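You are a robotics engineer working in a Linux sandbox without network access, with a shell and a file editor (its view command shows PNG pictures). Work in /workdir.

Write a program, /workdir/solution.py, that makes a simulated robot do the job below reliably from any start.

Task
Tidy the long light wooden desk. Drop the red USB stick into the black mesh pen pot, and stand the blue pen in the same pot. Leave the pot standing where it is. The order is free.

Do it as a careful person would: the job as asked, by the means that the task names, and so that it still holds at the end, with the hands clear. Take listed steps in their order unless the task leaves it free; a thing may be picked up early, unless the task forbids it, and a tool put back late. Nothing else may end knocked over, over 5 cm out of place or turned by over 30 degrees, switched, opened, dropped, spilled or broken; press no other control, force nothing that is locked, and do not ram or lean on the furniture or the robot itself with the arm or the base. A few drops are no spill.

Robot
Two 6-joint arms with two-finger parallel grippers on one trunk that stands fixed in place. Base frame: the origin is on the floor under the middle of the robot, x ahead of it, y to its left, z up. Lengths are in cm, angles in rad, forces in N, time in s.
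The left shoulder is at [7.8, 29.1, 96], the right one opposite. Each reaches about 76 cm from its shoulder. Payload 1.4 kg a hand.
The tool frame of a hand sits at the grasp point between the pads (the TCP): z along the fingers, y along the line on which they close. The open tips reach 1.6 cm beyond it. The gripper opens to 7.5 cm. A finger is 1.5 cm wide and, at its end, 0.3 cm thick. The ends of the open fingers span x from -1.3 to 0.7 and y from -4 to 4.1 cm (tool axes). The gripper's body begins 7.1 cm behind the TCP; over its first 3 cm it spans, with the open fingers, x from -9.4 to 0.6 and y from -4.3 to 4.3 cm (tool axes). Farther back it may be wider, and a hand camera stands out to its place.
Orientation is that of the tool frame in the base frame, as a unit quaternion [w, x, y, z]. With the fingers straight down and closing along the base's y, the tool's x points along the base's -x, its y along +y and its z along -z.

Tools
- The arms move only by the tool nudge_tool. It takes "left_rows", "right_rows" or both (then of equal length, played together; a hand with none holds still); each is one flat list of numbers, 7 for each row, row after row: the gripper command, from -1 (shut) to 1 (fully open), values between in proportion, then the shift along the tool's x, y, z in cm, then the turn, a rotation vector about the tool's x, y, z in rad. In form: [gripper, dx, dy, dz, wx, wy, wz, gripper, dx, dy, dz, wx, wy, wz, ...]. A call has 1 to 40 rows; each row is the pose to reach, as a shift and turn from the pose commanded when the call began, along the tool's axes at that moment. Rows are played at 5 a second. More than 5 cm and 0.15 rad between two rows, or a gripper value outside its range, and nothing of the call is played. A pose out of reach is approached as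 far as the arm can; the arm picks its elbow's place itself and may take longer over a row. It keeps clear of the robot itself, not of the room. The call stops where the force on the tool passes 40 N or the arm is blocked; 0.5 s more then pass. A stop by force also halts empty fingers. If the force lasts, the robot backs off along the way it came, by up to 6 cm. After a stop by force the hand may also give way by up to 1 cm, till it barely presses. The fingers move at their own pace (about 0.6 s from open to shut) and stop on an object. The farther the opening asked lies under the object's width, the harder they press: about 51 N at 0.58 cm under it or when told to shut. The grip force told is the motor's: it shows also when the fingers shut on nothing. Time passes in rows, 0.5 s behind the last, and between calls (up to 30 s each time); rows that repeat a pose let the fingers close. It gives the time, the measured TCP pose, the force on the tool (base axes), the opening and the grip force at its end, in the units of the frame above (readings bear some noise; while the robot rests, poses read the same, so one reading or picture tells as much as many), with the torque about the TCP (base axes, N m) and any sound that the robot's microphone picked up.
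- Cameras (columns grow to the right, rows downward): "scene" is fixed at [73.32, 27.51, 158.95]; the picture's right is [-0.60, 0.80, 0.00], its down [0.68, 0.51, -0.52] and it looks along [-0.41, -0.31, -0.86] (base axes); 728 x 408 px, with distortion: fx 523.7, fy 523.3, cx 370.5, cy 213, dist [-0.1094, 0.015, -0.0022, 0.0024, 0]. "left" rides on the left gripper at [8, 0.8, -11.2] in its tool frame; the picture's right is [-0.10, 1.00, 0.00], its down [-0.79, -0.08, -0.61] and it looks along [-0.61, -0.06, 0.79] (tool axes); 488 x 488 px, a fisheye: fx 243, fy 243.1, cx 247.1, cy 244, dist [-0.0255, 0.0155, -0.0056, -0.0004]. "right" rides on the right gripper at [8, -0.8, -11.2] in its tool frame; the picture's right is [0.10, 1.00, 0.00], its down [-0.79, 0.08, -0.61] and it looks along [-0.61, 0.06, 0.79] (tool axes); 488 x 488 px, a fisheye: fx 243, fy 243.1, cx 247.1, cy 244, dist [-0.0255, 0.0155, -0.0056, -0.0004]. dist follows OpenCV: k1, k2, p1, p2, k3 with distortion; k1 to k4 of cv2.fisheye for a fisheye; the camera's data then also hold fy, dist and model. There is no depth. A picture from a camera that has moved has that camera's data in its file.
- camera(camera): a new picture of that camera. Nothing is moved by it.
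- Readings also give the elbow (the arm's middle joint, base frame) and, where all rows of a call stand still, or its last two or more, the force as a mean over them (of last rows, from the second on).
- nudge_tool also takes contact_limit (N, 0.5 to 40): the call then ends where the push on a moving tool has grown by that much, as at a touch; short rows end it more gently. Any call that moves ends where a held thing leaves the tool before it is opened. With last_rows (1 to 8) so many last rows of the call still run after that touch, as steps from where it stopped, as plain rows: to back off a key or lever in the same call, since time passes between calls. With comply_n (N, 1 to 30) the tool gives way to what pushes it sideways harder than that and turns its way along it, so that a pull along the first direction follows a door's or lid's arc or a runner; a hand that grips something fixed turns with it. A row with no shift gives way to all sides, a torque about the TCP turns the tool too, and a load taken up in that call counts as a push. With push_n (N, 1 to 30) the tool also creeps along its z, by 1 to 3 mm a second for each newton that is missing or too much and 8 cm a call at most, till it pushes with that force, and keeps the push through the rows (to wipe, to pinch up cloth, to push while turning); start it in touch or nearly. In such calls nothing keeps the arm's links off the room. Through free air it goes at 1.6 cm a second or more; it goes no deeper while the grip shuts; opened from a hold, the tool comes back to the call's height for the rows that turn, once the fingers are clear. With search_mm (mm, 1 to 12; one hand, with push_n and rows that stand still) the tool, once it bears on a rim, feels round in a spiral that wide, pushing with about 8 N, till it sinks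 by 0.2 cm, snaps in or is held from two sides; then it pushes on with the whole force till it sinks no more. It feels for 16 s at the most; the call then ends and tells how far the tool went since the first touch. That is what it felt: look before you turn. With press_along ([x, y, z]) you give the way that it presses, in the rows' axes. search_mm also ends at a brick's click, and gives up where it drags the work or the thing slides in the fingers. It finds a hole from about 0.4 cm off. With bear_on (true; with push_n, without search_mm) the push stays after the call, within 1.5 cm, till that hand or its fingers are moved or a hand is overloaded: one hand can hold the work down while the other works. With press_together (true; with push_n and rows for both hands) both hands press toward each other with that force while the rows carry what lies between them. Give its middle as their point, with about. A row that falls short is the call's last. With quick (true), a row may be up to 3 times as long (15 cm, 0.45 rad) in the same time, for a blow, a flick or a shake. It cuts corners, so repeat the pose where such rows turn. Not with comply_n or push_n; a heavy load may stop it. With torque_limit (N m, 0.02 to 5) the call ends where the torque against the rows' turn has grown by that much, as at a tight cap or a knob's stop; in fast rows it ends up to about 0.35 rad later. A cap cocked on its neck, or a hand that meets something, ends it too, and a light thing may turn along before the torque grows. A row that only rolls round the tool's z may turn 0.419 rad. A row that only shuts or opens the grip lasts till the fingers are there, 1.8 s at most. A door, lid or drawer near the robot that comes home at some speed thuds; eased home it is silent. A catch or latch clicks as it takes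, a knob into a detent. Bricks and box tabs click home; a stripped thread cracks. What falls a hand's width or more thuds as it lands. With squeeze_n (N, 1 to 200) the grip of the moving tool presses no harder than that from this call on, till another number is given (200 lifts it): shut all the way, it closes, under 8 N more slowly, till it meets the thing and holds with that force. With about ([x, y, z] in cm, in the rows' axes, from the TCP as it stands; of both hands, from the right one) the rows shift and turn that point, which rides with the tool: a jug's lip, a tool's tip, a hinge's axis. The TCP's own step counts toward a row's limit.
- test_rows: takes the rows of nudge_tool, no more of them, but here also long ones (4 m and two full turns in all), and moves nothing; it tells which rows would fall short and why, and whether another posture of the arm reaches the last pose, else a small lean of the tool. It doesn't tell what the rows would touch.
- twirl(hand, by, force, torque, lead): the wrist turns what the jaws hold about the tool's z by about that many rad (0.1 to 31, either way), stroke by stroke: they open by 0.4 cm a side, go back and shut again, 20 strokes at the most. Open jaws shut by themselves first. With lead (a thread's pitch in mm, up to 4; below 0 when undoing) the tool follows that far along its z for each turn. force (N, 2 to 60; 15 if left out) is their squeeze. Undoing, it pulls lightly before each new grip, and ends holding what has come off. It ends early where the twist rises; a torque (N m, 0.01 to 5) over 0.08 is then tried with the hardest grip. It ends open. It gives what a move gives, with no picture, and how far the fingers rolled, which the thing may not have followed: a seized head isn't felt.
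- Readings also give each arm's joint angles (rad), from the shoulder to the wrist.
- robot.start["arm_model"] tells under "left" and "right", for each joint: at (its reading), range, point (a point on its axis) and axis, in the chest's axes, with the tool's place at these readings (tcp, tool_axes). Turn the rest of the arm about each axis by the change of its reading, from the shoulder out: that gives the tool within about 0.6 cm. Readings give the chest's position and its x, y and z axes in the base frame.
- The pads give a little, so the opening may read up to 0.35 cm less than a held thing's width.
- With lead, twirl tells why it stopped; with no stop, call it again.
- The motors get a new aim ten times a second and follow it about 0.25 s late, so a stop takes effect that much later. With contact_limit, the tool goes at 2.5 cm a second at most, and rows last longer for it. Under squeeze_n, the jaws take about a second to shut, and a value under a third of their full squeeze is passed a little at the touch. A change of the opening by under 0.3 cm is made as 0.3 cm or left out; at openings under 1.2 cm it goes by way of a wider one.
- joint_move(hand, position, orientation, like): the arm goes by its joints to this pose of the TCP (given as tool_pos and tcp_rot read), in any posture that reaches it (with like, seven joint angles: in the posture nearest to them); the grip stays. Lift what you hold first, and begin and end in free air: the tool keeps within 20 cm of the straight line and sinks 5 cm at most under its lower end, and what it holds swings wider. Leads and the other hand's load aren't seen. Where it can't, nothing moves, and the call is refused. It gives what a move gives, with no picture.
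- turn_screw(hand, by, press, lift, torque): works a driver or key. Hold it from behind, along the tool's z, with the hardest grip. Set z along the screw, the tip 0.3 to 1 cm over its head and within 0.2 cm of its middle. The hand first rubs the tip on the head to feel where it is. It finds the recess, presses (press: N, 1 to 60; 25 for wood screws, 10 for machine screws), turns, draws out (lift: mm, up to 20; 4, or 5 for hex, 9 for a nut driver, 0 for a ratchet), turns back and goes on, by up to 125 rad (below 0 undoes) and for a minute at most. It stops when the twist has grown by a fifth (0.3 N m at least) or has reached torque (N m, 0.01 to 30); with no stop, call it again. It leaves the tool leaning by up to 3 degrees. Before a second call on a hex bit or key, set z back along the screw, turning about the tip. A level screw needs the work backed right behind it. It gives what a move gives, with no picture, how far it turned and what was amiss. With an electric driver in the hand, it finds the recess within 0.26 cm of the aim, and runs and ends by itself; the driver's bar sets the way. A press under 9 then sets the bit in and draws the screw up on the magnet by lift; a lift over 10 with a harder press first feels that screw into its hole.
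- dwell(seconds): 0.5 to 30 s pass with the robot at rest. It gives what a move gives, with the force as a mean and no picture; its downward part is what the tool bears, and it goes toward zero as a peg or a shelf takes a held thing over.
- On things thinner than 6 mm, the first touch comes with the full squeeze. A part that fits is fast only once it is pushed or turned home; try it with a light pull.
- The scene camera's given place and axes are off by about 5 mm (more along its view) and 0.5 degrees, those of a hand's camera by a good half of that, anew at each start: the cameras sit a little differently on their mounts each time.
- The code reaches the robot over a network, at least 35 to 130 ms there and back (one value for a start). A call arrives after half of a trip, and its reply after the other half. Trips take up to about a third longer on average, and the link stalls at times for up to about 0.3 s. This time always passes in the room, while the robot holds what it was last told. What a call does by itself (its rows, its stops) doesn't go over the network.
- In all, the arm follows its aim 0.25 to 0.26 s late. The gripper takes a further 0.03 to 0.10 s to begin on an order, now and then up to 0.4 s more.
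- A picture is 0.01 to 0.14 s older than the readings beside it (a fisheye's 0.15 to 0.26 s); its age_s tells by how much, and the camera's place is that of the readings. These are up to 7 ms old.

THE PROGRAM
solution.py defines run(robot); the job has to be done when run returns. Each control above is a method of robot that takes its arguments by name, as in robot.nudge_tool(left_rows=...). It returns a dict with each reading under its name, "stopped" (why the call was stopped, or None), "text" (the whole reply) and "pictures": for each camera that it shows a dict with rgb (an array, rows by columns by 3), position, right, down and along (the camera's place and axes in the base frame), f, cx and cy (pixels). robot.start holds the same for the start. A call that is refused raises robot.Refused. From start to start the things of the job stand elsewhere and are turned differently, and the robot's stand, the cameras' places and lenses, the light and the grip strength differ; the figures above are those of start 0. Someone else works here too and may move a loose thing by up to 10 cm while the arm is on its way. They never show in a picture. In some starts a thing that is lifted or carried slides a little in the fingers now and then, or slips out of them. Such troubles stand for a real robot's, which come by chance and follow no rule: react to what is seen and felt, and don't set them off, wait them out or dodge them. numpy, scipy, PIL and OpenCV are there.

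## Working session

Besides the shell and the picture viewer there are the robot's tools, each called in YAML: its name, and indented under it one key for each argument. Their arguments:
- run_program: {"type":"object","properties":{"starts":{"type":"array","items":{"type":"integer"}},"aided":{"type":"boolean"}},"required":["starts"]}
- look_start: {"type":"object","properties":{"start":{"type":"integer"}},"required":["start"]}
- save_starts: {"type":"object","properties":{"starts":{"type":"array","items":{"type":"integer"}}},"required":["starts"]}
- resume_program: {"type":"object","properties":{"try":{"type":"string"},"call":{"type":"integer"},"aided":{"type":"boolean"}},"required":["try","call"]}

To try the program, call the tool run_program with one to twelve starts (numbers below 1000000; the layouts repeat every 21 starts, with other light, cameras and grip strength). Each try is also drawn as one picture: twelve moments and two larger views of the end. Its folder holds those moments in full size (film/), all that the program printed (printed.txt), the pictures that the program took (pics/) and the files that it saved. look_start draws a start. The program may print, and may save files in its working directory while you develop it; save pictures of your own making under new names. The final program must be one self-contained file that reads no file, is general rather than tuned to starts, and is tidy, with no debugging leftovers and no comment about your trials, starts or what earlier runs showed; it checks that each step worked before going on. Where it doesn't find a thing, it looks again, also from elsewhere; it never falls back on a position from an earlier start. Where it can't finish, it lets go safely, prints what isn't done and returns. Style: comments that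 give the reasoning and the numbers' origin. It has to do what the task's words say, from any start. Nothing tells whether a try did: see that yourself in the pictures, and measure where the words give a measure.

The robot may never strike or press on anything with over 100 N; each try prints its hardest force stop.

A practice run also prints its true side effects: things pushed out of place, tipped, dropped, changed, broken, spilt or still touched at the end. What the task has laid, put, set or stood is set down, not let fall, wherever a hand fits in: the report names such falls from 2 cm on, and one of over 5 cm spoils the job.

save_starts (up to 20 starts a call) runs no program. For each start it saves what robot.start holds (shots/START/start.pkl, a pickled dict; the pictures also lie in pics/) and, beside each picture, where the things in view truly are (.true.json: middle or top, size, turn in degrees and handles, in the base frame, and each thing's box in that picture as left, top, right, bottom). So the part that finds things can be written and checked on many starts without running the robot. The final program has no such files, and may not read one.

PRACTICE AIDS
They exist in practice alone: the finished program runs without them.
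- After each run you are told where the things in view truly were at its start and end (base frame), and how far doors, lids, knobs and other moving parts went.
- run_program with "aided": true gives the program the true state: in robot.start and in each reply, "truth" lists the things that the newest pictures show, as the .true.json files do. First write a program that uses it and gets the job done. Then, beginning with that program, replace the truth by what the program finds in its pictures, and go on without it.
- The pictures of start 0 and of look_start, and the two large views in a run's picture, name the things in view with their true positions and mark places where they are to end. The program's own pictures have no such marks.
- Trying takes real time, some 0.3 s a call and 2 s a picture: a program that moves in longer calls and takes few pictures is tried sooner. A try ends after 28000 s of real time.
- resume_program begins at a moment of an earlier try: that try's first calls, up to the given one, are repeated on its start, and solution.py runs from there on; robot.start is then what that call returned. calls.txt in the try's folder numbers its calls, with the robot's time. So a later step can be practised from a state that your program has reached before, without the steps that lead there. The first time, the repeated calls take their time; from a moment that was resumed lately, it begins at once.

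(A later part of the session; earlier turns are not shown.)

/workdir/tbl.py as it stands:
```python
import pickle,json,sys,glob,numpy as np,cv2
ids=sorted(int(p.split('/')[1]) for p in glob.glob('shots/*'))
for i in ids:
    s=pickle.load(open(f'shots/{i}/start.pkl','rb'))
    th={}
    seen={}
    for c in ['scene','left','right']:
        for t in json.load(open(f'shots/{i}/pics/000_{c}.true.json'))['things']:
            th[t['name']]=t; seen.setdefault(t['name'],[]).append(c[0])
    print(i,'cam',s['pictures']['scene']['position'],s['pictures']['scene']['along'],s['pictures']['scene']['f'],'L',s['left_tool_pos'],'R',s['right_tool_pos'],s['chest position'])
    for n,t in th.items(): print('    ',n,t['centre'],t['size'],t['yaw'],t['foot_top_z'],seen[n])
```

```bash
cd /workdir; python3 tbl.py | sed -n '/^18 /,$p'
python3 -c "
import cv2,numpy as np
for k in [18,]:
    ims=[cv2.imread(f'shots/{i}/pics/000_scene.png') for i in range(k,k+6)]
    for j,im in enumerate(ims): cv2.putText(im,str(k+j),(5,25),0,1,(0,255,255),2)
    cv2.imwrite(f'pics/m{k}.png',np.vstack([np.hstack(ims[j:j+2]) for j in (0,2,4)]))
ims=[cv2.imread(f'shots/{i}/pics/000_{c}.png') for i in (3,5,12) for c in ('left','right')]
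cv2.imwrite('pics/h.png',np.vstack([np.hstack(ims[0::2]),np.hstack(ims[1::2])]))
"
```

```text
18 cam [ 10.3  -74.01 133.1 ] [ 0.3168  0.7786 -0.5417] 523.7 L [27.14, 0.27, 99.1] R [27.9, -27.9, 101.3] [-0.01, -0.02, 96.01]
     usb stick [44.3, -23.8, 70.4] [5.8, 1.8, 0.9] -118.0 [70.0, 70.9] ['s', 'l', 'r']
     pen pot [32.3, -13.5, 74.9] [8.0, 8.0, 9.8] -123.0 [70.0, 79.8] ['s', 'l', 'r']
     pen [24.7, -0.8, 70.5] [14.2, 1.2, 1.0] 15.0 [70.0, 71.0] ['s', 'l', 'r']
     aa battery [35.3, -45.0, 70.7] [5.0, 1.4, 1.5] 0.0 [70.0, 71.4] ['s', 'l', 'r']
19 cam [ 82.34 -76.5  166.19] [-0.3681  0.6003 -0.71  ] 523.7 L [26.88, 5.27, 98.94] R [28.83, -16.7, 98.95] [-0.0, -0.01, 96.01]
     usb stick [59.1, -16.8, 70.4] [5.8, 1.8, 0.9] 108.0 [70.0, 70.9] ['s', 'l', 'r']
     pen pot [45.3, -10.1, 74.9] [8.0, 8.0, 9.8] 131.0 [70.0, 79.8] ['s', 'l', 'r']
     pen [46.8, 8.1, 70.5] [14.2, 1.2, 1.0] -133.0 [70.0, 71.0] ['s', 'l', 'r']
20 cam [ 89.88  16.23 146.86] [-0.6524 -0.2683 -0.7088] 523.7 L [24.32, 12.47, 103.4] R [26.6, -46.23, 98.79] [0.01, -0.01, 96.01]
     usb stick [58.5, -22.1, 70.4] [5.8, 1.8, 0.9] -67.0 [70.0, 70.9] ['s', 'l', 'r']
     pen pot [46.7, 3.5, 74.9] [8.0, 8.0, 9.8] -12.0 [70.0, 79.8] ['s', 'l', 'r']
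     pen [33.3, 19.7, 70.5] [14.2, 1.2, 1.0] 2.0 [70.0, 71.0] ['s', 'l', 'r']
21 cam [ 89.21 -11.44 139.23] [-0.7049  0.2087 -0.6779] 523.7 L [29.91, 14.4, 98.93] R [31.5, -10.63, 98.92] [-0.0, -0.0, 95.99]
     usb stick [45.0, -11.7, 70.4] [5.8, 1.8, 0.9] 57.0 [70.0, 70.9] ['s', 'l', 'r']
     pen pot [54.7, 7.9, 74.9] [8.0, 8.0, 9.8] 107.0 [70.0, 79.8] ['s', 'l', 'r']
     pen [36.2, 13.9, 70.5] [14.2, 1.2, 1.0] -40.0 [70.0, 71.0] ['s', 'l', 'r']
     aa battery [65.6, -10.3, 70.7] [5.0, 1.4, 1.5] 45.0 [70.0, 71.4] ['s', 'l', 'r']
22 cam [100.12 -23.57 142.58] [-0.7344  0.1808 -0.6542] 447.8 L [26.71, 6.2, 98.95] R [31.85, -23.11, 101.92] [0.0, 0.01, 95.99]
     usb stick [56.8, -26.3, 70.4] [5.8, 1.8, 0.9] 45.0 [70.0, 70.9] ['s', 'l', 'r']
     pen pot [37.5, -10.0, 74.9] [8.0, 8.0, 9.8] 11.0 [70.0, 79.8] ['s', 'l', 'r']
     pen [52.7, 3.9, 70.5] [14.2, 1.2, 1.0] 126.0 [70.0, 71.0] ['s', 'l', 'r']
23 cam [ 20.46 -68.76 130.33] [ 0.1807  0.8188 -0.5449] 523.7 L [29.85, 14.66, 98.98] R [29.23, -15.9, 98.94] [0.0, -0.0, 96.0]
     usb stick [55.9, -15.9, 70.4] [5.8, 1.8, 0.9] 25.0 [70.0, 70.9] ['s', 'l', 'r']
     pen pot [42.1, -2.3, 74.9] [8.0, 8.0, 9.8] 173.0 [70.0, 79.8] ['s', 'l', 'r']
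     pen [33.3, 15.6, 70.5] [14.2, 1.2, 1.0] -80.0 [70.0, 71.0] ['s', 'l', 'r']
     thick old television [67.7, 32.7, 99.0] [80.0, 21.0, 58.0] -40.0 [70.0, 128.0] ['s', 'l', 'r']
24 cam [ 52.95  46.51 150.52] [-0.3241 -0.5769 -0.7498] 523.7 L [26.86, 5.6, 98.99] R [29.86, -14.69, 98.92] [0.0, 0.01, 95.98]
     usb stick [51.1, -13.4, 70.4] [5.8, 1.8, 0.9] -25.0 [70.0, 70.9] ['s', 'l', 'r']
     pen pot [39.0, -6.9, 74.9] [8.0, 8.0, 9.8] -57.0 [70.0, 79.8] ['s', 'l', 'r']
     pen [23.5, 7.3, 70.5] [14.2, 1.2, 1.0] -8.0 [70.0, 71.0] ['s', 'l', 'r']
     aa battery [51.9, -24.0, 70.7] [5.0, 1.4, 1.5] 45.0 [70.0, 71.4] ['s', 'l', 'r']
25 cam [110.68 -64.29 163.94] [-0.5589  0.4737 -0.6806] 523.7 L [26.59, 6.65, 99.0] R [32.2, -22.71, 98.91] [-0.01, -0.01, 96.01]
     usb stick [57.6, -26.2, 70.4] [5.8, 1.8, 0.9] -69.0 [70.0, 70.9] ['s', 'l', 'r']
     pen pot [61.2, -3.0, 74.9] [8.0, 8.0, 9.8] -98.0 [70.0, 79.8] ['s', 'l', 'r']
     pen [40.9, 2.6, 70.5] [14.2, 1.2, 1.0] 15.0 [70.0, 71.0] ['s', 'l', 'r']
26 cam [ 59.88  48.55 142.45] [-0.4547 -0.5963 -0.6615] 523.7 L [31.03, 12.35, 98.95] R [29.33, -15.56, 98.94] [0.0, 0.02, 95.99]
     usb stick [47.5, -4.4, 70.4] [5.8, 1.8, 0.9] 54.0 [70.0, 70.9] ['s', 'l', 'r']
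     pen pot [37.5, -11.4, 74.9] [8.0, 8.0, 9.8] 154.0 [70.0, 79.8] ['s', 'l', 'r']
     pen [20.5, 9.9, 70.5] [14.2, 1.2, 1.0] 118.0 [70.0, 71.0] ['s', 'l', 'r']
     aa battery [59.0, -16.1, 70.7] [5.0, 1.4, 1.5] 45.0 [70.0, 71.4] ['s', 'l', 'r']
     thick old television [67.7, 32.7, 99.0] [80.0, 21.0, 58.0] -40.0 [70.0, 128.0] ['s', 'l', 'r']
27 cam [ 80.89  21.5  148.51] [-0.5404 -0.4197 -0.7293] 523.7 L [27.05, 4.03, 98.96] R [33.82, -29.82, 98.95] [0.01, 0.01, 96.0]
     usb stick [56.8, -29.3, 70.4] [5.8, 1.8, 0.9] -179.0 [70.0, 70.9] ['s', 'l', 'r']
     pen pot [46.1, -16.0, 74.9] [8.0, 8.0, 9.8] 7.0 [70.0, 79.8] ['s', 'l', 'r']
     pen [34.2, -2.7, 70.5] [14.2, 1.2, 1.0] -11.0 [70.0, 71.0] ['s', 'l', 'r']
     aa battery [67.5, -24.7, 70.7] [5.0, 1.4, 1.5] 45.0 [70.0, 71.4] ['s', 'l', 'r']
28 cam [125.53   1.53 159.73] [-0.7815 -0.1227 -0.6117] 523.7 L [29.65, 15.08, 102.75] R [25.69, -46.62, 101.28] [0.02, 0.0, 96.0]
     usb stick [51.8, -15.4, 70.4] [5.8, 1.8, 0.9] -7.0 [70.0, 70.9] ['s', 'l', 'r']
     pen pot [41.5, -0.2, 74.9] [8.0, 8.0, 9.8] -51.0 [70.0, 79.8] ['s', 'l', 'r']
     pen [39.2, 12.7, 70.5] [14.2, 1.2, 1.0] 78.0 [70.0, 71.0] ['s', 'l', 'r']
29 cam [ 79.51 -53.07 141.13] [-0.5996  0.431  -0.6743] 475.3 L [31.01, 12.34, 99.01] R [26.1, -46.26, 102.07] [0.01, 0.0, 96.0]
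     usb stick [53.7, -16.6, 70.4] [5.8, 1.8, 0.9] -24.0 [70.0, 70.9] ['s', 'l', 'r']
     pen pot [52.3, -4.4, 74.9] [8.0, 8.0, 9.8] 50.0 [70.0, 79.8] ['s', 'l', 'r']
     pen [34.1, 20.5, 70.5] [14.2, 1.2, 1.0] 81.0 [70.0, 71.0] ['s', 'l', 'r']
     thick old television [67.7, 32.7, 99.0] [80.0, 21.0, 58.0] -40.0 [70.0, 128.0] ['s', 'l', 'r']
30 cam [ 88.64   8.15 155.46] [-0.5609 -0.1777 -0.8086] 523.7 L [26.86, 5.35, 99.0] R [33.13, -21.5, 98.98] [-0.01, -0.0, 95.98]
     usb stick [57.2, -24.5, 70.4] [5.8, 1.8, 0.9] -94.0 [70.0, 70.9] ['s', 'l', 'r']
     pen pot [50.1, -9.0, 74.9] [8.0, 8.0, 9.8] -147.0 [70.0, 79.8] ['s', 'l', 'r']
     pen [43.1, 10.7, 70.5] [14.2, 1.2, 1.0] 6.0 [70.0, 71.0] ['s', 'l', 'r']
31 cam [ 90.59 -19.72 144.37] [-0.6297  0.2319 -0.7414] 483.1 L [25.26, 10.15, 101.87] R [30.0, -14.65, 102.77] [0.0, 0.01, 95.99]
     usb stick [56.1, -11.4, 70.4] [5.8, 1.8, 0.9] -39.0 [70.0, 70.9] ['s', 'l', 'r']
     pen pot [57.0, 4.2, 74.9] [8.0, 8.0, 9.8] 99.0 [70.0, 79.8] ['s', 'l', 'r']
     pen [36.6, 4.9, 70.5] [14.2, 1.2, 1.0] -41.0 [70.0, 71.0] ['s', 'l', 'r']
32 cam [111.96 -28.29 173.14] [-0.6315  0.2047 -0.7479] 523.7 L [30.15, 13.93, 98.93] R [29.58, -14.92, 99.02] [0.0, 0.01, 96.0]
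     usb stick [59.6, -12.2, 70.4] [5.8, 1.8, 0.9] -50.0 [70.0, 70.9] ['s', 'l', 'r']
     pen pot [45.0, -0.6, 74.9] [8.0, 8.0, 9.8] -25.0 [70.0, 79.8] ['s', 'l', 'r']
     pen [31.5, 3.2, 70.5] [14.2, 1.2, 1.0] 76.0 [70.0, 71.0] ['s', 'l', 'r']
     aa battery [59.6, -23.4, 70.7] [5.0, 1.4, 1.5] 45.0 [70.0, 71.4] ['s', 'l', 'r']
33 cam [ 97.04  30.78 148.29] [-0.5534 -0.324  -0.7673] 510.3 L [31.53, 10.97, 99.01] R [26.34, -46.33, 98.66] [0.0, -0.0, 95.99]
     usb stick [56.3, -10.9, 70.4] [5.8, 1.8, 0.9] -5.0 [70.0, 70.9] ['s', 'l', 'r']
     pen pot [53.0, -0.9, 74.9] [8.0, 8.0, 9.8] -6.0 [70.0, 79.8] ['s', 'l', 'r']
     pen [62.0, 12.6, 70.5] [14.2, 1.2, 1.0] 116.0 [70.0, 71.0] ['s', 'l', 'r']
34 cam [ 74.61 -54.38 139.13] [-0.6475  0.4879 -0.5854] 523.7 L [28.84, 16.86, 98.89] R [27.4, -44.59, 101.81] [-0.0, 0.0, 95.98]
     usb stick [41.7, -3.3, 70.4] [5.8, 1.8, 0.9] -80.0 [70.0, 70.9] ['s', 'l', 'r']
     pen pot [37.7, 5.4, 74.9] [8.0, 8.0, 9.8] 33.0 [70.0, 79.8] ['s', 'l', 'r']
     pen [25.1, 5.7, 70.5] [14.2, 1.2, 1.0] 46.0 [70.0, 71.0] ['s', 'l', 'r']
35 cam [ 73.19  28.11 147.13] [-0.5742 -0.365  -0.7329] 451.6 L [32.7, 22.39, 98.97] R [30.93, -12.25, 98.96] [0.01, 0.01, 96.01]
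     usb stick [49.7, -1.6, 70.4] [5.8, 1.8, 0.9] -107.0 [70.0, 70.9] ['s', 'l', 'r']
     pen pot [31.7, -3.3, 74.9] [8.0, 8.0, 9.8] 34.0 [70.0, 79.8] ['s', 'l', 'r']
     pen [28.0, 15.8, 70.5] [14.2, 1.2, 1.0] 36.0 [70.0, 71.0] ['s', 'l', 'r']
     aa battery [52.7, -9.8, 70.7] [5.0, 1.4, 1.5] 45.0 [70.0, 71.4] ['s', 'l', 'r']
     pink plastic box [29.4, 53.4, 75.5] [12.0, 19.0, 11.0] 53.0 [70.0, 81.0] ['s', 'l', 'r']
     thick old television [74.7, 25.7, 99.0] [80.0, 21.0, 58.0] -40.0 [70.0, 128.0] ['s', 'l', 'r']
36 cam [ 68.14  35.8  154.64] [-0.4417 -0.4095 -0.7983] 523.7 L [26.18, 8.08, 98.96] R [30.3, -13.63, 98.95] [-0.0, -0.01, 95.99]
     usb stick [55.2, -12.3, 70.4] [5.8, 1.8, 0.9] 17.0 [70.0, 70.9] ['s', 'l', 'r']
     pen pot [41.4, -6.0, 74.9] [8.0, 8.0, 9.8] 9.0 [70.0, 79.8] ['s', 'l', 'r']
     pen [26.1, 16.8, 70.5] [14.2, 1.2, 1.0] -41.0 [70.0, 71.0] ['s', 'l', 'r']
     aa battery [54.1, -21.8, 70.7] [5.0, 1.4, 1.5] 45.0 [70.0, 71.4] ['s', 'l', 'r']
37 cam [ 83.69 -38.87 139.52] [-0.7076  0.3107 -0.6347] 467.2 L [31.57, 23.5, 101.46] R [29.24, -41.67, 98.72] [0.01, 0.01, 96.01]
     usb stick [51.8, -2.6, 70.4] [5.8, 1.8, 0.9] 14.0 [70.0, 70.9] ['s', 'l', 'r']
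     pen pot [35.0, 5.7, 74.9] [8.0, 8.0, 9.8] -130.0 [70.0, 79.8] ['s', 'l', 'r']
     pen [26.9, 20.9, 70.5] [14.2, 1.2, 1.0] -64.0 [70.0, 71.0] ['s', 'l', 'r']
     thick old television [71.2, 36.3, 99.0] [80.0, 21.0, 58.0] -40.0 [70.0, 128.0] ['s', 'l', 'r']
38 cam [ 72.8  -50.42 146.68] [-0.4927  0.502  -0.7108] 470.0 L [26.24, 7.12, 102.29] R [24.11, -48.06, 103.27] [-0.0, 0.01, 95.99]
     usb stick [45.0, -21.0, 70.4] [5.8, 1.8, 0.9] 132.0 [70.0, 70.9] ['s', 'l', 'r']
     pen pot [40.3, -2.4, 74.9] [8.0, 8.0, 9.8] 104.0 [70.0, 79.8] ['s', 'l', 'r']
     pen [32.8, 10.5, 70.5] [14.2, 1.2, 1.0] -165.0 [70.0, 71.0] ['s', 'l', 'r']
39 cam [ 65.   -35.29 151.95] [-0.4732  0.3409 -0.8123] 445.1 L [27.19, 2.59, 99.03] R [29.37, -26.38, 98.91] [-0.0, 0.01, 96.0]
     usb stick [44.3, -23.8, 70.4] [5.8, 1.8, 0.9] -118.0 [70.0, 70.9] ['s', 'l', 'r']
     pen pot [32.3, -13.5, 74.9] [8.0, 8.0, 9.8] -123.0 [70.0, 79.8] ['s', 'l', 'r']
     pen [24.7, -0.8, 70.5] [14.2, 1.2, 1.0] 15.0 [70.0, 71.0] ['s', 'l', 'r']
     aa battery [35.3, -45.0, 70.7] [5.0, 1.4, 1.5] 0.0 [70.0, 71.4] ['s', 'l', 'r']Traceback (most recent call last):
  File "/workdir/tbl.py", line 11, in <module>
    for n,t in th.items(): print('    ',n,t['centre'],t['size'],t['yaw'],t['foot_top_z'],seen[n])
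                                                      ~^^^^^^^^
KeyError: 'size'
```

View /workdir/pics/m18.png

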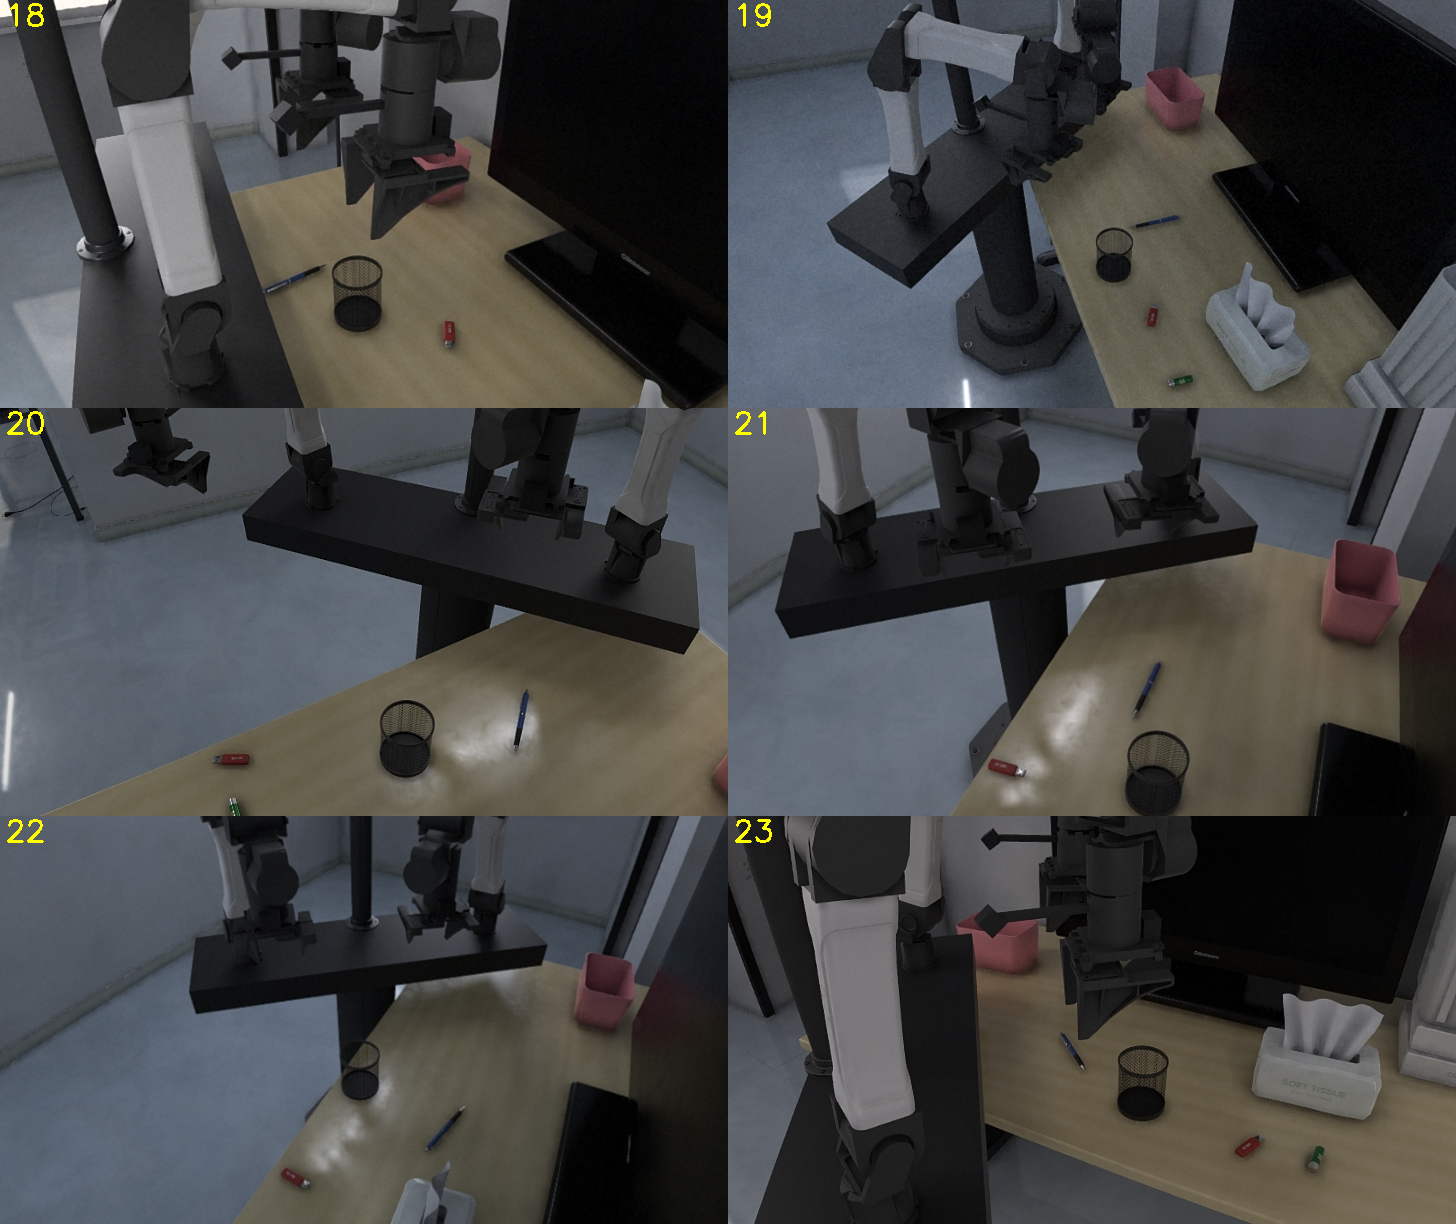

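View /workdir/pics/h.png

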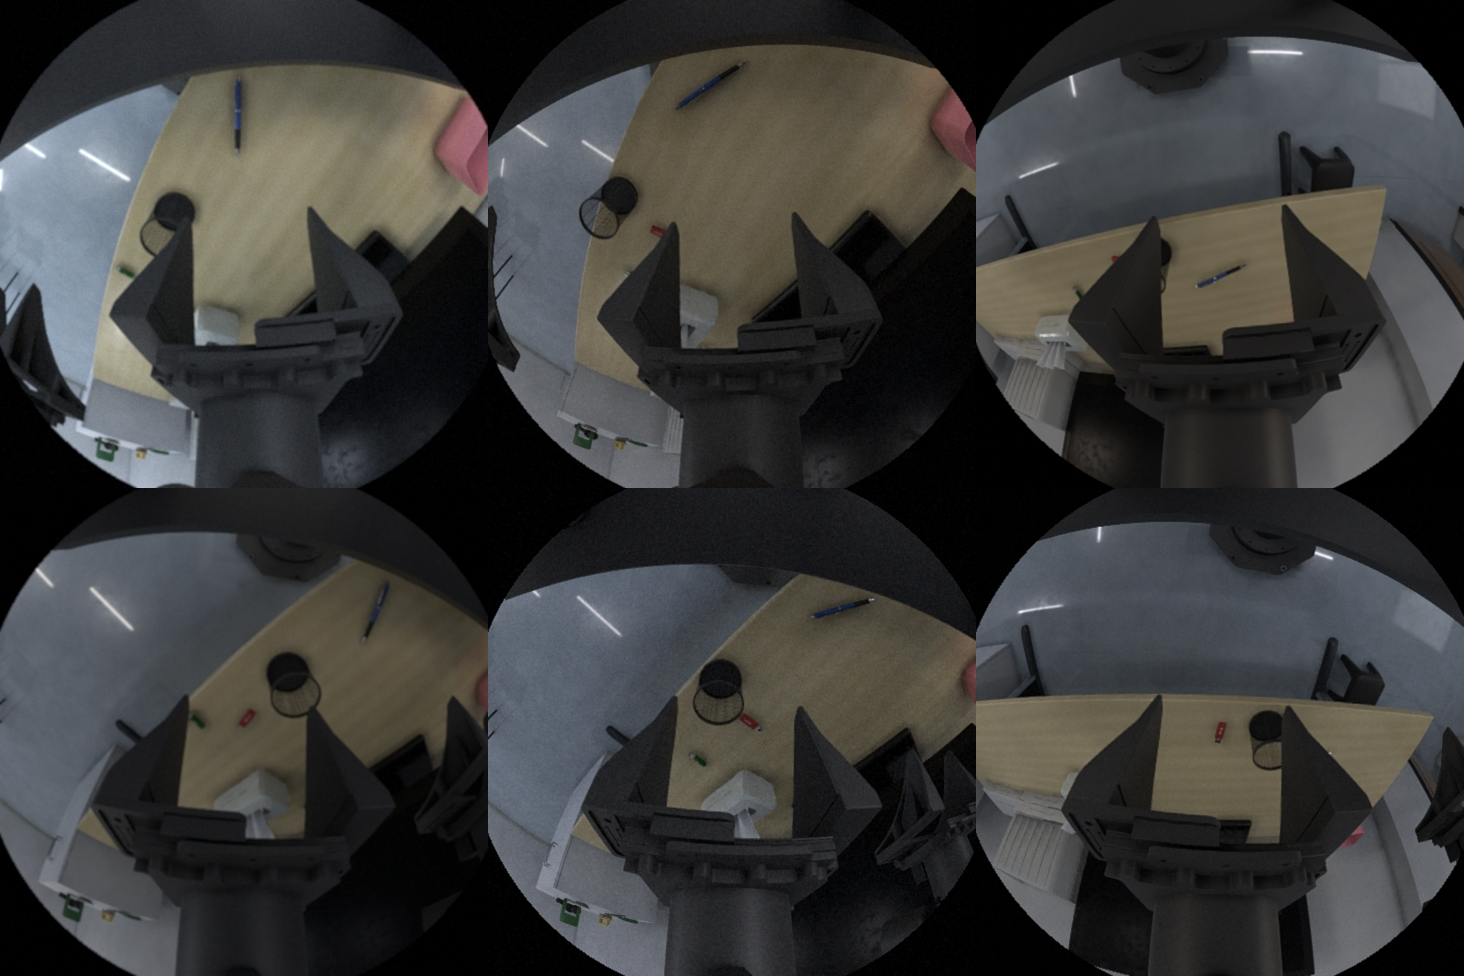

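```bash
cd /workdir; mkdir -p dev; cat > dev/base.py <<'E'
import numpy as np, cv2, pickle, time
from scipy.spatial.transform import Rotation as Rot
def quat(q): return Rot.from_quat([q[1],q[2],q[3],q[0]]).as_matrix()
def pose(r,h): return np.array(r[h+'_tool_pos'],float), quat(r[h+'_tcp_rot'])
def down(az, tilt=0.):
    # tool x along azimuth az, z tilted toward +x by tilt
    x=np.array([np.cos(az),np.sin(az),0]); z=np.array([0,0,-1.])
    x,z=x*np.cos(tilt)-z*np.sin(tilt), z*np.cos(tilt)+x*np.sin(tilt)
    return np.column_stack([x,np.cross(z,x),z])
class A:
    def __init__(s,robot):
        s.robot=robot; s.r=robot.start; s.log=[]; s.g={'left':1,'right':1}
    def rec(s,r,tag):
        s.log.append((tag,r))
    def move(s,h,p,R,step=3,astep=.1,g=None,hold=0,**kw):
        if g is not None: s.g[h]=g
        p0,R0=pose(s.r,h)
        d=R0.T@(np.array(p)-p0); w=Rot.from_matrix(R0.T@R).as_rotvec()
        n=int(max(1,np.ceil(np.linalg.norm(d)/step),np.ceil(np.linalg.norm(w)/astep)))
        rows=[]
        for k in list(range(1,n+1))+[n]*hold: rows+= [s.g[h],*(d*k/n),*(w*k/n)]
        s.r=s.robot.nudge_tool(**{h+'_rows':[float(v) for v in rows]},**kw)
        p1,R1=pose(s.r,h)
        print(h,'n',n,'t',s.r['time'],'want',np.round(p,2),'err',np.round(p1-p,2),'rot',np.round(np.degrees(Rot.from_matrix(R1@R.T).as_rotvec()),1),'F',s.r[h+'_contact_force'],'w',s.r[h+'_width'],s.r[h+'_grasp_force'],s.r['stopped'],list(s.r.get('pictures',{})))
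        s.rec(s.r,'move')
        return s.r
    def cam(s,c):
        r=s.robot.camera(camera=c); s.rec(r,'cam'); return r
    def save(s): pickle.dump(s.log,open('log.pkl','wb'))
E
cat dev/base.py > solution.py; cat >> solution.py <<'E'
def run(robot):
    a=A(robot)
    T={t['name']:t for t in robot.start['truth']}
    pen=np.array(T['pen']['centre']); yaw=np.radians(T['pen']['yaw'])
    d=-np.array([np.cos(yaw),np.sin(yaw),0]); az=np.arctan2(d[1],d[0])
    g=pen-5*d
    R=down(az,np.radians(15))
    r=a.move('left',g+[0,0,15],R,g=0); print(r['text']); print(r.keys())
    r=a.move('left',g+[0,0,15],R)
    r=a.cam('left'); print(r['text'], r.keys())
    r=a.move('left',g+[0,0,6],R)
    r=a.move('left',g+[0,0,6],R)
    a.cam('left'); a.cam('scene')
    r=a.move('left',g+[0,0,3.5],R)
    a.cam('left')
    r=a.move('left',g+[0,0,-1],R,step=.3,contact_limit=4); print(r['text'])
    a.cam('left'); a.cam('scene')
    p,R1=pose(a.r,'left')
    r=a.move('left',p,R1,g=-1,hold=4);print(r['text'])
    a.cam('left')
    r=a.move('left',p+[0,0,15],R1)
    a.cam('left'); a.cam('scene')
    pot=np.array(T['pen pot']['centre'])
    R=down(np.radians(155),np.radians(-55))
    dl=R1.T@d
    tip=np.array([pot[0],pot[1],84])
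    r=a.move('left',tip-12.1*R@dl,R)
    r=a.move('left',tip-12.1*R@dl,R)
    a.cam('left'); a.cam('scene');a.cam('right')
    a.save()
E
```

```text
(no output)
```

run_program:
  starts: [0]
  aided: true

```text
start 0: the program ran to its end; ended at 15 s after 22 calls; force stops 0; side effects: none; picture: runs/003_start0/film.png
truly, at the start (base frame, cm): usb stick middle [45.0, -11.7, 70.4], turned 57.0 degrees; pen pot middle [54.7, 7.9, 74.9], turned 107.0 degrees; pen middle [36.2, 13.9, 70.5], turned -40.0 degrees
truly, at the end (base frame, cm): usb stick middle [45.0, -11.7, 70.4], turned 57.0 degrees; pen pot middle [54.7, 7.9, 74.9], turned 107.0 degrees; pen middle [36.2, 13.9, 70.5], turned -40.0 degrees; white paper tissue middle [79.8, -5.7, 81.7], its own corners [[85.1, -8.3, 75.2], [75.0, -2.5, 75.4], [73.3, -1.0, 88.1], [85.8, -10.7, 88.1]], 11% lying open; aa battery middle [65.6, -10.3, 70.7], turned 45.0 degrees; white tissue pack middle [79.9, -5.7, 74.4], turned 55.0 degrees; thick old television middle [74.7, 32.8, 99.0], turned -40.0 degrees
0.69 69.5 ] err [-0.14  0.11  4.36] rot [ 0.3  0.2 -0.2] F [-5.8, 4.1, 0.3] w 3.81 0.0 stopped in row 3 (left hand): the force on the tool changed by as much as was asked; the commanded pose now lies on the row's line, as far along as the tool got []
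time: 7.2
left_tool_pos: [39.89, 10.8, 73.86]
left_tcp_rot: [-0.125, 0.341, 0.931, 0.047]
left_contact_force: [-5.8, 4.1, 0.3]
left_torque: [-0.05, -0.06, 0.0]
left_width: 3.81
left_grasp_force: 0.0
left_joint angles: [0.55, 1.176, 0.0, 1.054, 1.176, 1.613, -0.147]
left_elbow: [28.49, 16.19, 106.09]
right_tool_pos: [27.36, -44.66, 98.67]
right_tcp_rot: [0.0, 0.001, 1.0, -0.007]
right_contact_force: [-0.1, -0.5, -0.2]
right_torque: [0.01, -0.01, 0.0]
right_width: 7.49
right_grasp_force: 0.0
right_joint angles: [-0.511, 0.086, 0.0, 1.71, 1.34, 1.583, -0.51]
right_elbow: [9.71, -32.1, 122.3]
left joints allow a turn about the tool's z of: [1.92, -2.269]
chest position: [-0.0, -0.01, 96.01]
chest axes: [[1.0, 0.0, 0.0], [0.0, 1.0, 0.0], [0.0, 0.0, 1.0]]
stopped in row 3 (left hand): the force on the tool changed by as much as was asked; the commanded pose now lies on the row's line, as far along as the tool got
left n 1 t 9.2 want [39.89 10.8  73.86] err [0.03 0.04 0.01] rot [-0.1  0.   0.1] F [-2.0, 0.0, -0.6] w 0.0 39.7 None []
time: 9.2
left_tool_pos: [39.92, 10.84, 73.87]
left_tcp_rot: [-0.125, 0.34, 0.931, 0.046]
left_contact_force: [-2.0, 0.0, -0.6]
left_mean force: [-1.27, 0.75, -0.2]
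left_torque: [-0.03, -0.02, 0.02]
left_width: 0.0
left_grasp_force: 39.7
left_joint angles: [0.548, 1.176, 0.0, 1.054, 1.176, 1.613, -0.147]
left_elbow: [28.47, 16.3, 106.19]
right_tool_pos: [27.36, -44.66, 98.67]
right_tcp_rot: [0.0, 0.001, 1.0, -0.007]
right_contact_force: [0.6, -0.5, -0.3]
right_mean force: [0.18, 0.15, -0.09]
right_torque: [-0.01, -0.01, -0.01]
right_width: 7.49
right_grasp_force: 0.1
right_joint angles: [-0.511, 0.086, 0.0, 1.71, 1.34, 1.583, -0.51]
right_elbow: [9.71, -32.1, 122.3]
left joints allow a turn about the tool's z of: [1.92, -2.269]
chest position: [-0.0, -0.01, 96.01]
chest axes: [[1.0, 0.0, 0.0], [0.0, 1.0, 0.0], [0.0, 0.0, 1.0]]
left n 5 t 10.8 want [39.89 10.8  88.86] err [-0.08  0.2  -2.74] rot [0.4 0.7 0.1] F [-0.5, 0.1, -2.1] w 0.0 39.3 None []
left n 13 t 14.1 want [58.41  6.23 95.39] err [-0.24 -0.14  0.41] rot [ 0.5 -0.2 -0.4] F [-0.9, 0.7, 0.0] w 0.0 39.9 None []
left n 1 t 14.9 want [58.41  6.23 95.39] err [0.05 0.07 0.52] rot [-0.3 -0.6  0.2] F [4.8, -2.2, 0.8] w 0.0 39.6 None []
```

```bash
cd /workdir; ls -R runs/003_start0 | head -70; grep -v -E '^(left_|right_|chest|time)' runs/003_start0/printed.txt | cut -c1-330; cat runs/003_start0/calls.txt | cut -c1-200 | head
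```

```text
runs/003_start0:
calls.txt
film
film.png
log.pkl
pics
printed.txt
solution.py

runs/003_start0/film:
00_0s.png
01_5s.png
02_5s.png
03_5s.png
04_5s.png
05_7s.png
06_7s.png
07_11s.png
08_11s.png
09_15s.png
10_15s.png
11_15s.png

runs/003_start0/pics:
000_left.json
000_left.png
000_right.json
000_right.png
000_scene.json
000_scene.png
003_left.json
003_left.png
007_left.json
007_left.png
008_scene.json
008_scene.png
010_left.json
010_left.png
012_left.json
012_left.png
013_scene.json
013_scene.png
015_left.json
015_left.png
017_left.json
017_left.png
018_scene.json
018_scene.png
021_left.json
021_left.png
022_scene.json
022_scene.png
023_right.json
023_right.png
left n 8 t 2.2 want [40.03 10.69 85.5 ] err [-0.09  0.04  0.28] rot [-0.2 -0.   0.4] F [-9.0, 6.4, -1.0] w 3.81 0.0 None []
left joints allow a turn about the tool's z of: [1.92, -2.269]
dict_keys(['stopped', 'text', 'time', 'left_tool_pos', 'left_tcp_rot', 'left_contact_force', 'left_torque', 'left_width', 'left_grasp_force', 'left_joint angles', 'left_elbow', 'right_tool_pos', 'right_tcp_rot', 'right_contact_force', 'right_torque', 'right_width', 'right_grasp_force', 'right_joint angles', 'right_elbow', "left 
left n 1 t 2.9 want [40.03 10.69 85.5 ] err [ 0.01 -0.03  0.  ] rot [-0.2  0.1  0. ] F [-8.3, 5.4, -0.2] w 3.81 0.1 None []
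taken dict_keys(['stopped', 'text', 'taken', 'truth', 'pictures'])
left n 4 t 4.4 want [40.03 10.69 76.5 ] err [ 0.25 -0.24  0.32] rot [-0.4 -0.3 -0.1] F [-5.5, 3.2, 2.3] w 3.81 0.1 None []
left n 1 t 5.2 want [40.03 10.69 76.5 ] err [-0.09  0.07 -0.32] rot [ 0.3  0.1 -0.3] F [5.1, -2.9, -0.3] w 3.81 0.2 None []
left n 1 t 6.1 want [40.03 10.69 74.  ] err [0.03 0.08 0.19] rot [ 0.1 -0.1 -0.1] F [1.5, -0.3, 1.3] w 3.81 0.0 None []
left n 16 t 7.2 want [40.03 10.69 69.5 ] err [-0.14  0.11  4.36] rot [ 0.3  0.2 -0.2] F [-5.8, 4.1, 0.3] w 3.81 0.0 stopped in row 3 (left hand): the force on the tool changed by as much as was asked; the commanded pose now lies on the row's line, as far along as the tool got []
left joints allow a turn about the tool's z of: [1.92, -2.269]
stopped in row 3 (left hand): the force on the tool changed by as much as was asked; the commanded pose now lies on the row's line, as far along as the tool got
left n 1 t 9.2 want [39.89 10.8  73.86] err [0.03 0.04 0.01] rot [-0.1  0.   0.1] F [-2.0, 0.0, -0.6] w 0.0 39.7 None []
left joints allow a turn about the tool's z of: [1.92, -2.269]
left n 5 t 10.8 want [39.89 10.8  88.86] err [-0.08  0.2  -2.74] rot [0.4 0.7 0.1] F [-0.5, 0.1, -2.1] w 0.0 39.3 None []
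left n 13 t 14.1 want [58.41  6.23 95.39] err [-0.24 -0.14  0.41] rot [ 0.5 -0.2 -0.4] F [-0.9, 0.7, 0.0] w 0.0 39.9 None []
left n 1 t 14.9 want [58.41  6.23 95.39] err [0.05 0.07 0.52] rot [-0.3 -0.6  0.2] F [4.8, -2.2, 0.8] w 0.0 39.6 None []
1 2.2 s nudge_tool
2 2.9 s nudge_tool
3 3.0 s camera
4 4.4 s nudge_tool
5 5.2 s nudge_tool
6 5.2 s camera
7 5.3 s camera
8 6.1 s nudge_tool
9 6.1 s camera
10 7.2 s nudge_tool
```

View /workdir/runs/003_start0/film.png

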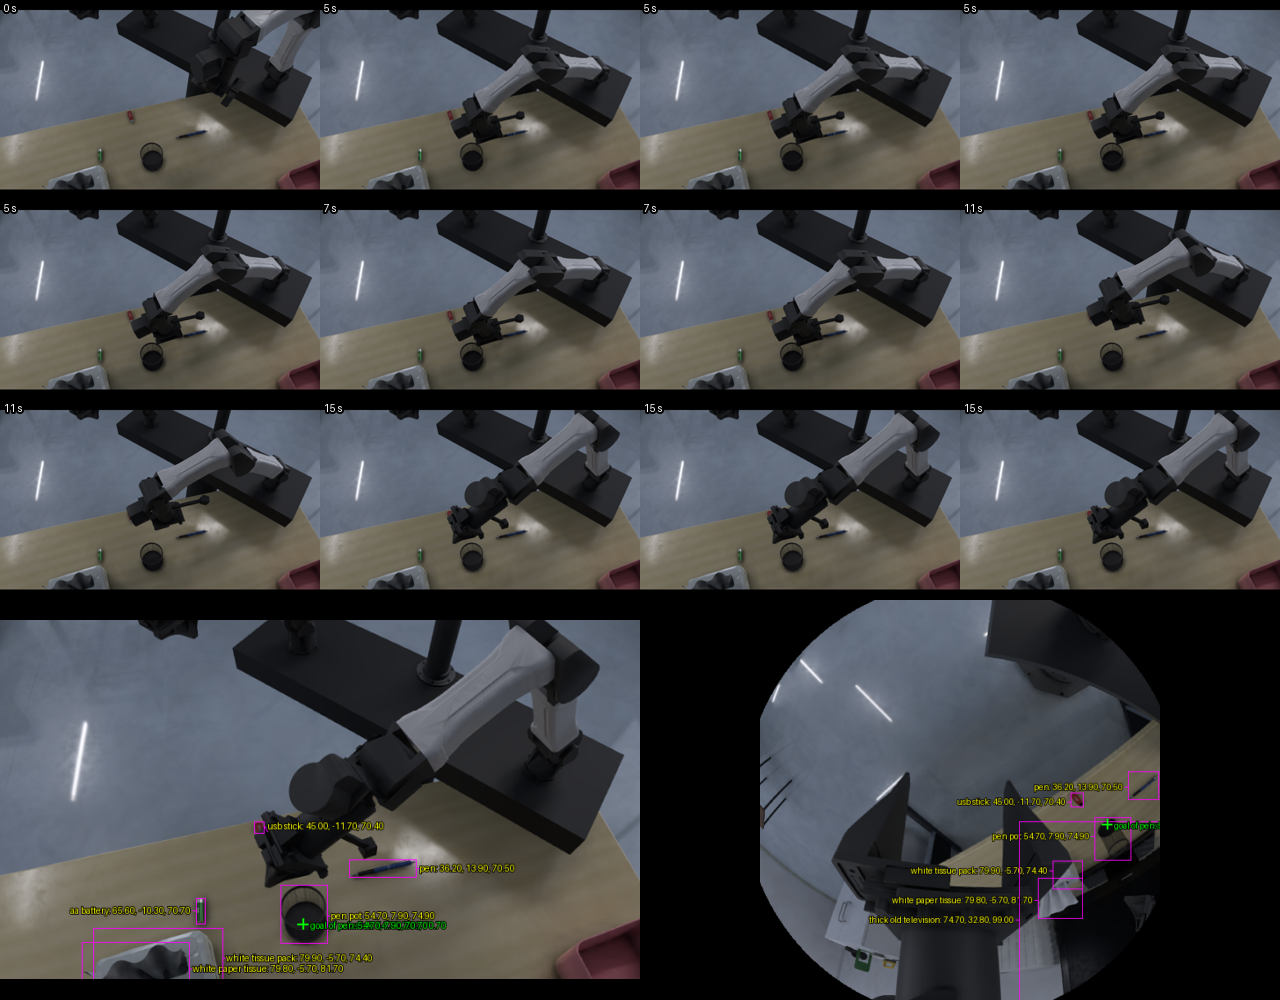

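```bash
cd /workdir; python3 -c "
import cv2,numpy as np
ims=[cv2.imread(f'runs/003_start0/pics/{n}_left.png') for n in ('003','007','012','015','017','021')]
cv2.imwrite('pics/h.png',np.vstack([np.hstack(ims[:3]),np.hstack(ims[3:])]))
import pickle
L=pickle.load(open('runs/003_start0/log.pkl','rb'))
print(list(L[0][1].keys()))
for t,r in L:
    if t=='move': print(r['time'],r['left_tool_pos'],r['left_joint angles'],r['left_contact_force'])
print(L[2][1]['truth'],L[2][1]['taken'])
"
```

```text
['stopped', 'text', 'time', 'left_tool_pos', 'left_tcp_rot', 'left_contact_force', 'left_torque', 'left_width', 'left_grasp_force', 'left_joint angles', 'left_elbow', 'right_tool_pos', 'right_tcp_rot', 'right_contact_force', 'right_torque', 'right_width', 'right_grasp_force', 'right_joint angles', 'right_elbow', "left joints allow a turn about the tool's z of", 'chest position', 'chest axes', 'truth', 'pictures']
2.2 [39.94, 10.73, 85.78] [0.546, 1.0, 0.0, 0.906, 1.492, 1.606, -0.14] [-9.0, 6.4, -1.0]
2.9 [40.04, 10.66, 85.5] [0.548, 1.011, 0.0, 0.897, 1.492, 1.606, -0.145] [-8.3, 5.4, -0.2]
4.4 [40.28, 10.45, 76.82] [0.548, 1.124, 0.0, 1.026, 1.241, 1.606, -0.147] [-5.5, 3.2, 2.3]
5.2 [39.94, 10.76, 76.18] [0.55, 1.129, 0.0, 1.047, 1.227, 1.614, -0.147] [5.1, -2.9, -0.3]
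6.1 [40.06, 10.77, 74.19] [0.548, 1.171, 0.0, 1.049, 1.182, 1.613, -0.147] [1.5, -0.3, 1.3]
7.2 [39.89, 10.8, 73.86] [0.55, 1.176, 0.0, 1.054, 1.176, 1.613, -0.147] [-5.8, 4.1, 0.3]
9.2 [39.92, 10.84, 73.87] [0.548, 1.176, 0.0, 1.054, 1.176, 1.613, -0.147] [-2.0, 0.0, -0.6]
10.8 [39.81, 11.0, 86.12] [0.546, 1.011, 0.0, 0.881, 1.527, 1.613, -0.148] [-0.5, 0.1, -2.1]
14.1 [58.17, 6.09, 95.8] [0.429, 0.541, 0.0, 1.487, 0.154, 1.567, -0.016] [-0.9, 0.7, 0.0]
14.9 [58.46, 6.3, 95.91] [0.422, 0.541, 0.0, 1.491, 0.138, 1.56, -0.005] [4.8, -2.2, 0.8]
[{'name': 'usb stick', 'centre': [45.0, -11.7, 70.4], 'size': [5.8, 1.8, 0.9], 'yaw': 57.0, 'tilt': 0, 'foot_top_z': [70.0, 70.9]}, {'name': 'pen pot', 'centre': [54.7, 7.9, 74.9], 'size': [8.0, 8.0, 9.8], 'yaw': 107.0, 'tilt': 0, 'foot_top_z': [70.0, 79.8]}, {'name': 'pen', 'centre': [36.2, 13.9, 70.5], 'size': [14.2, 1.2, 1.0], 'yaw': -40.0, 'tilt': 0, 'foot_top_z': [70.0, 71.0]}, {'name': 'aa battery', 'centre': [65.6, -10.3, 70.7], 'size': [5.0, 1.4, 1.5], 'yaw': 45.0, 'tilt': 0, 'foot_top_z': [70.0, 71.4]}, {'name': 'white paper tissue', 'centre': [79.8, -5.7, 81.7], 'corners': [[73.3, -1.0, 88.1], [73.6, -3.5, 80.5], [85.8, -10.7, 88.1], [85.7, -7.9, 78.4]], 'top_z': 88.5, 'own_corners': [[85.1, -8.3, 75.2], [75.0, -2.5, 75.4], [73.3, -1.0, 88.1], [85.8, -10.7, 88.1]], 'lies_open': 0.11}, {'name': 'white tissue pack', 'centre': [79.9, -5.7, 74.4], 'size': [11.4, 20.0, 8.8], 'yaw': 55.0, 'tilt': 0, 'foot_top_z': [70.0, 78.8]}] 
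```

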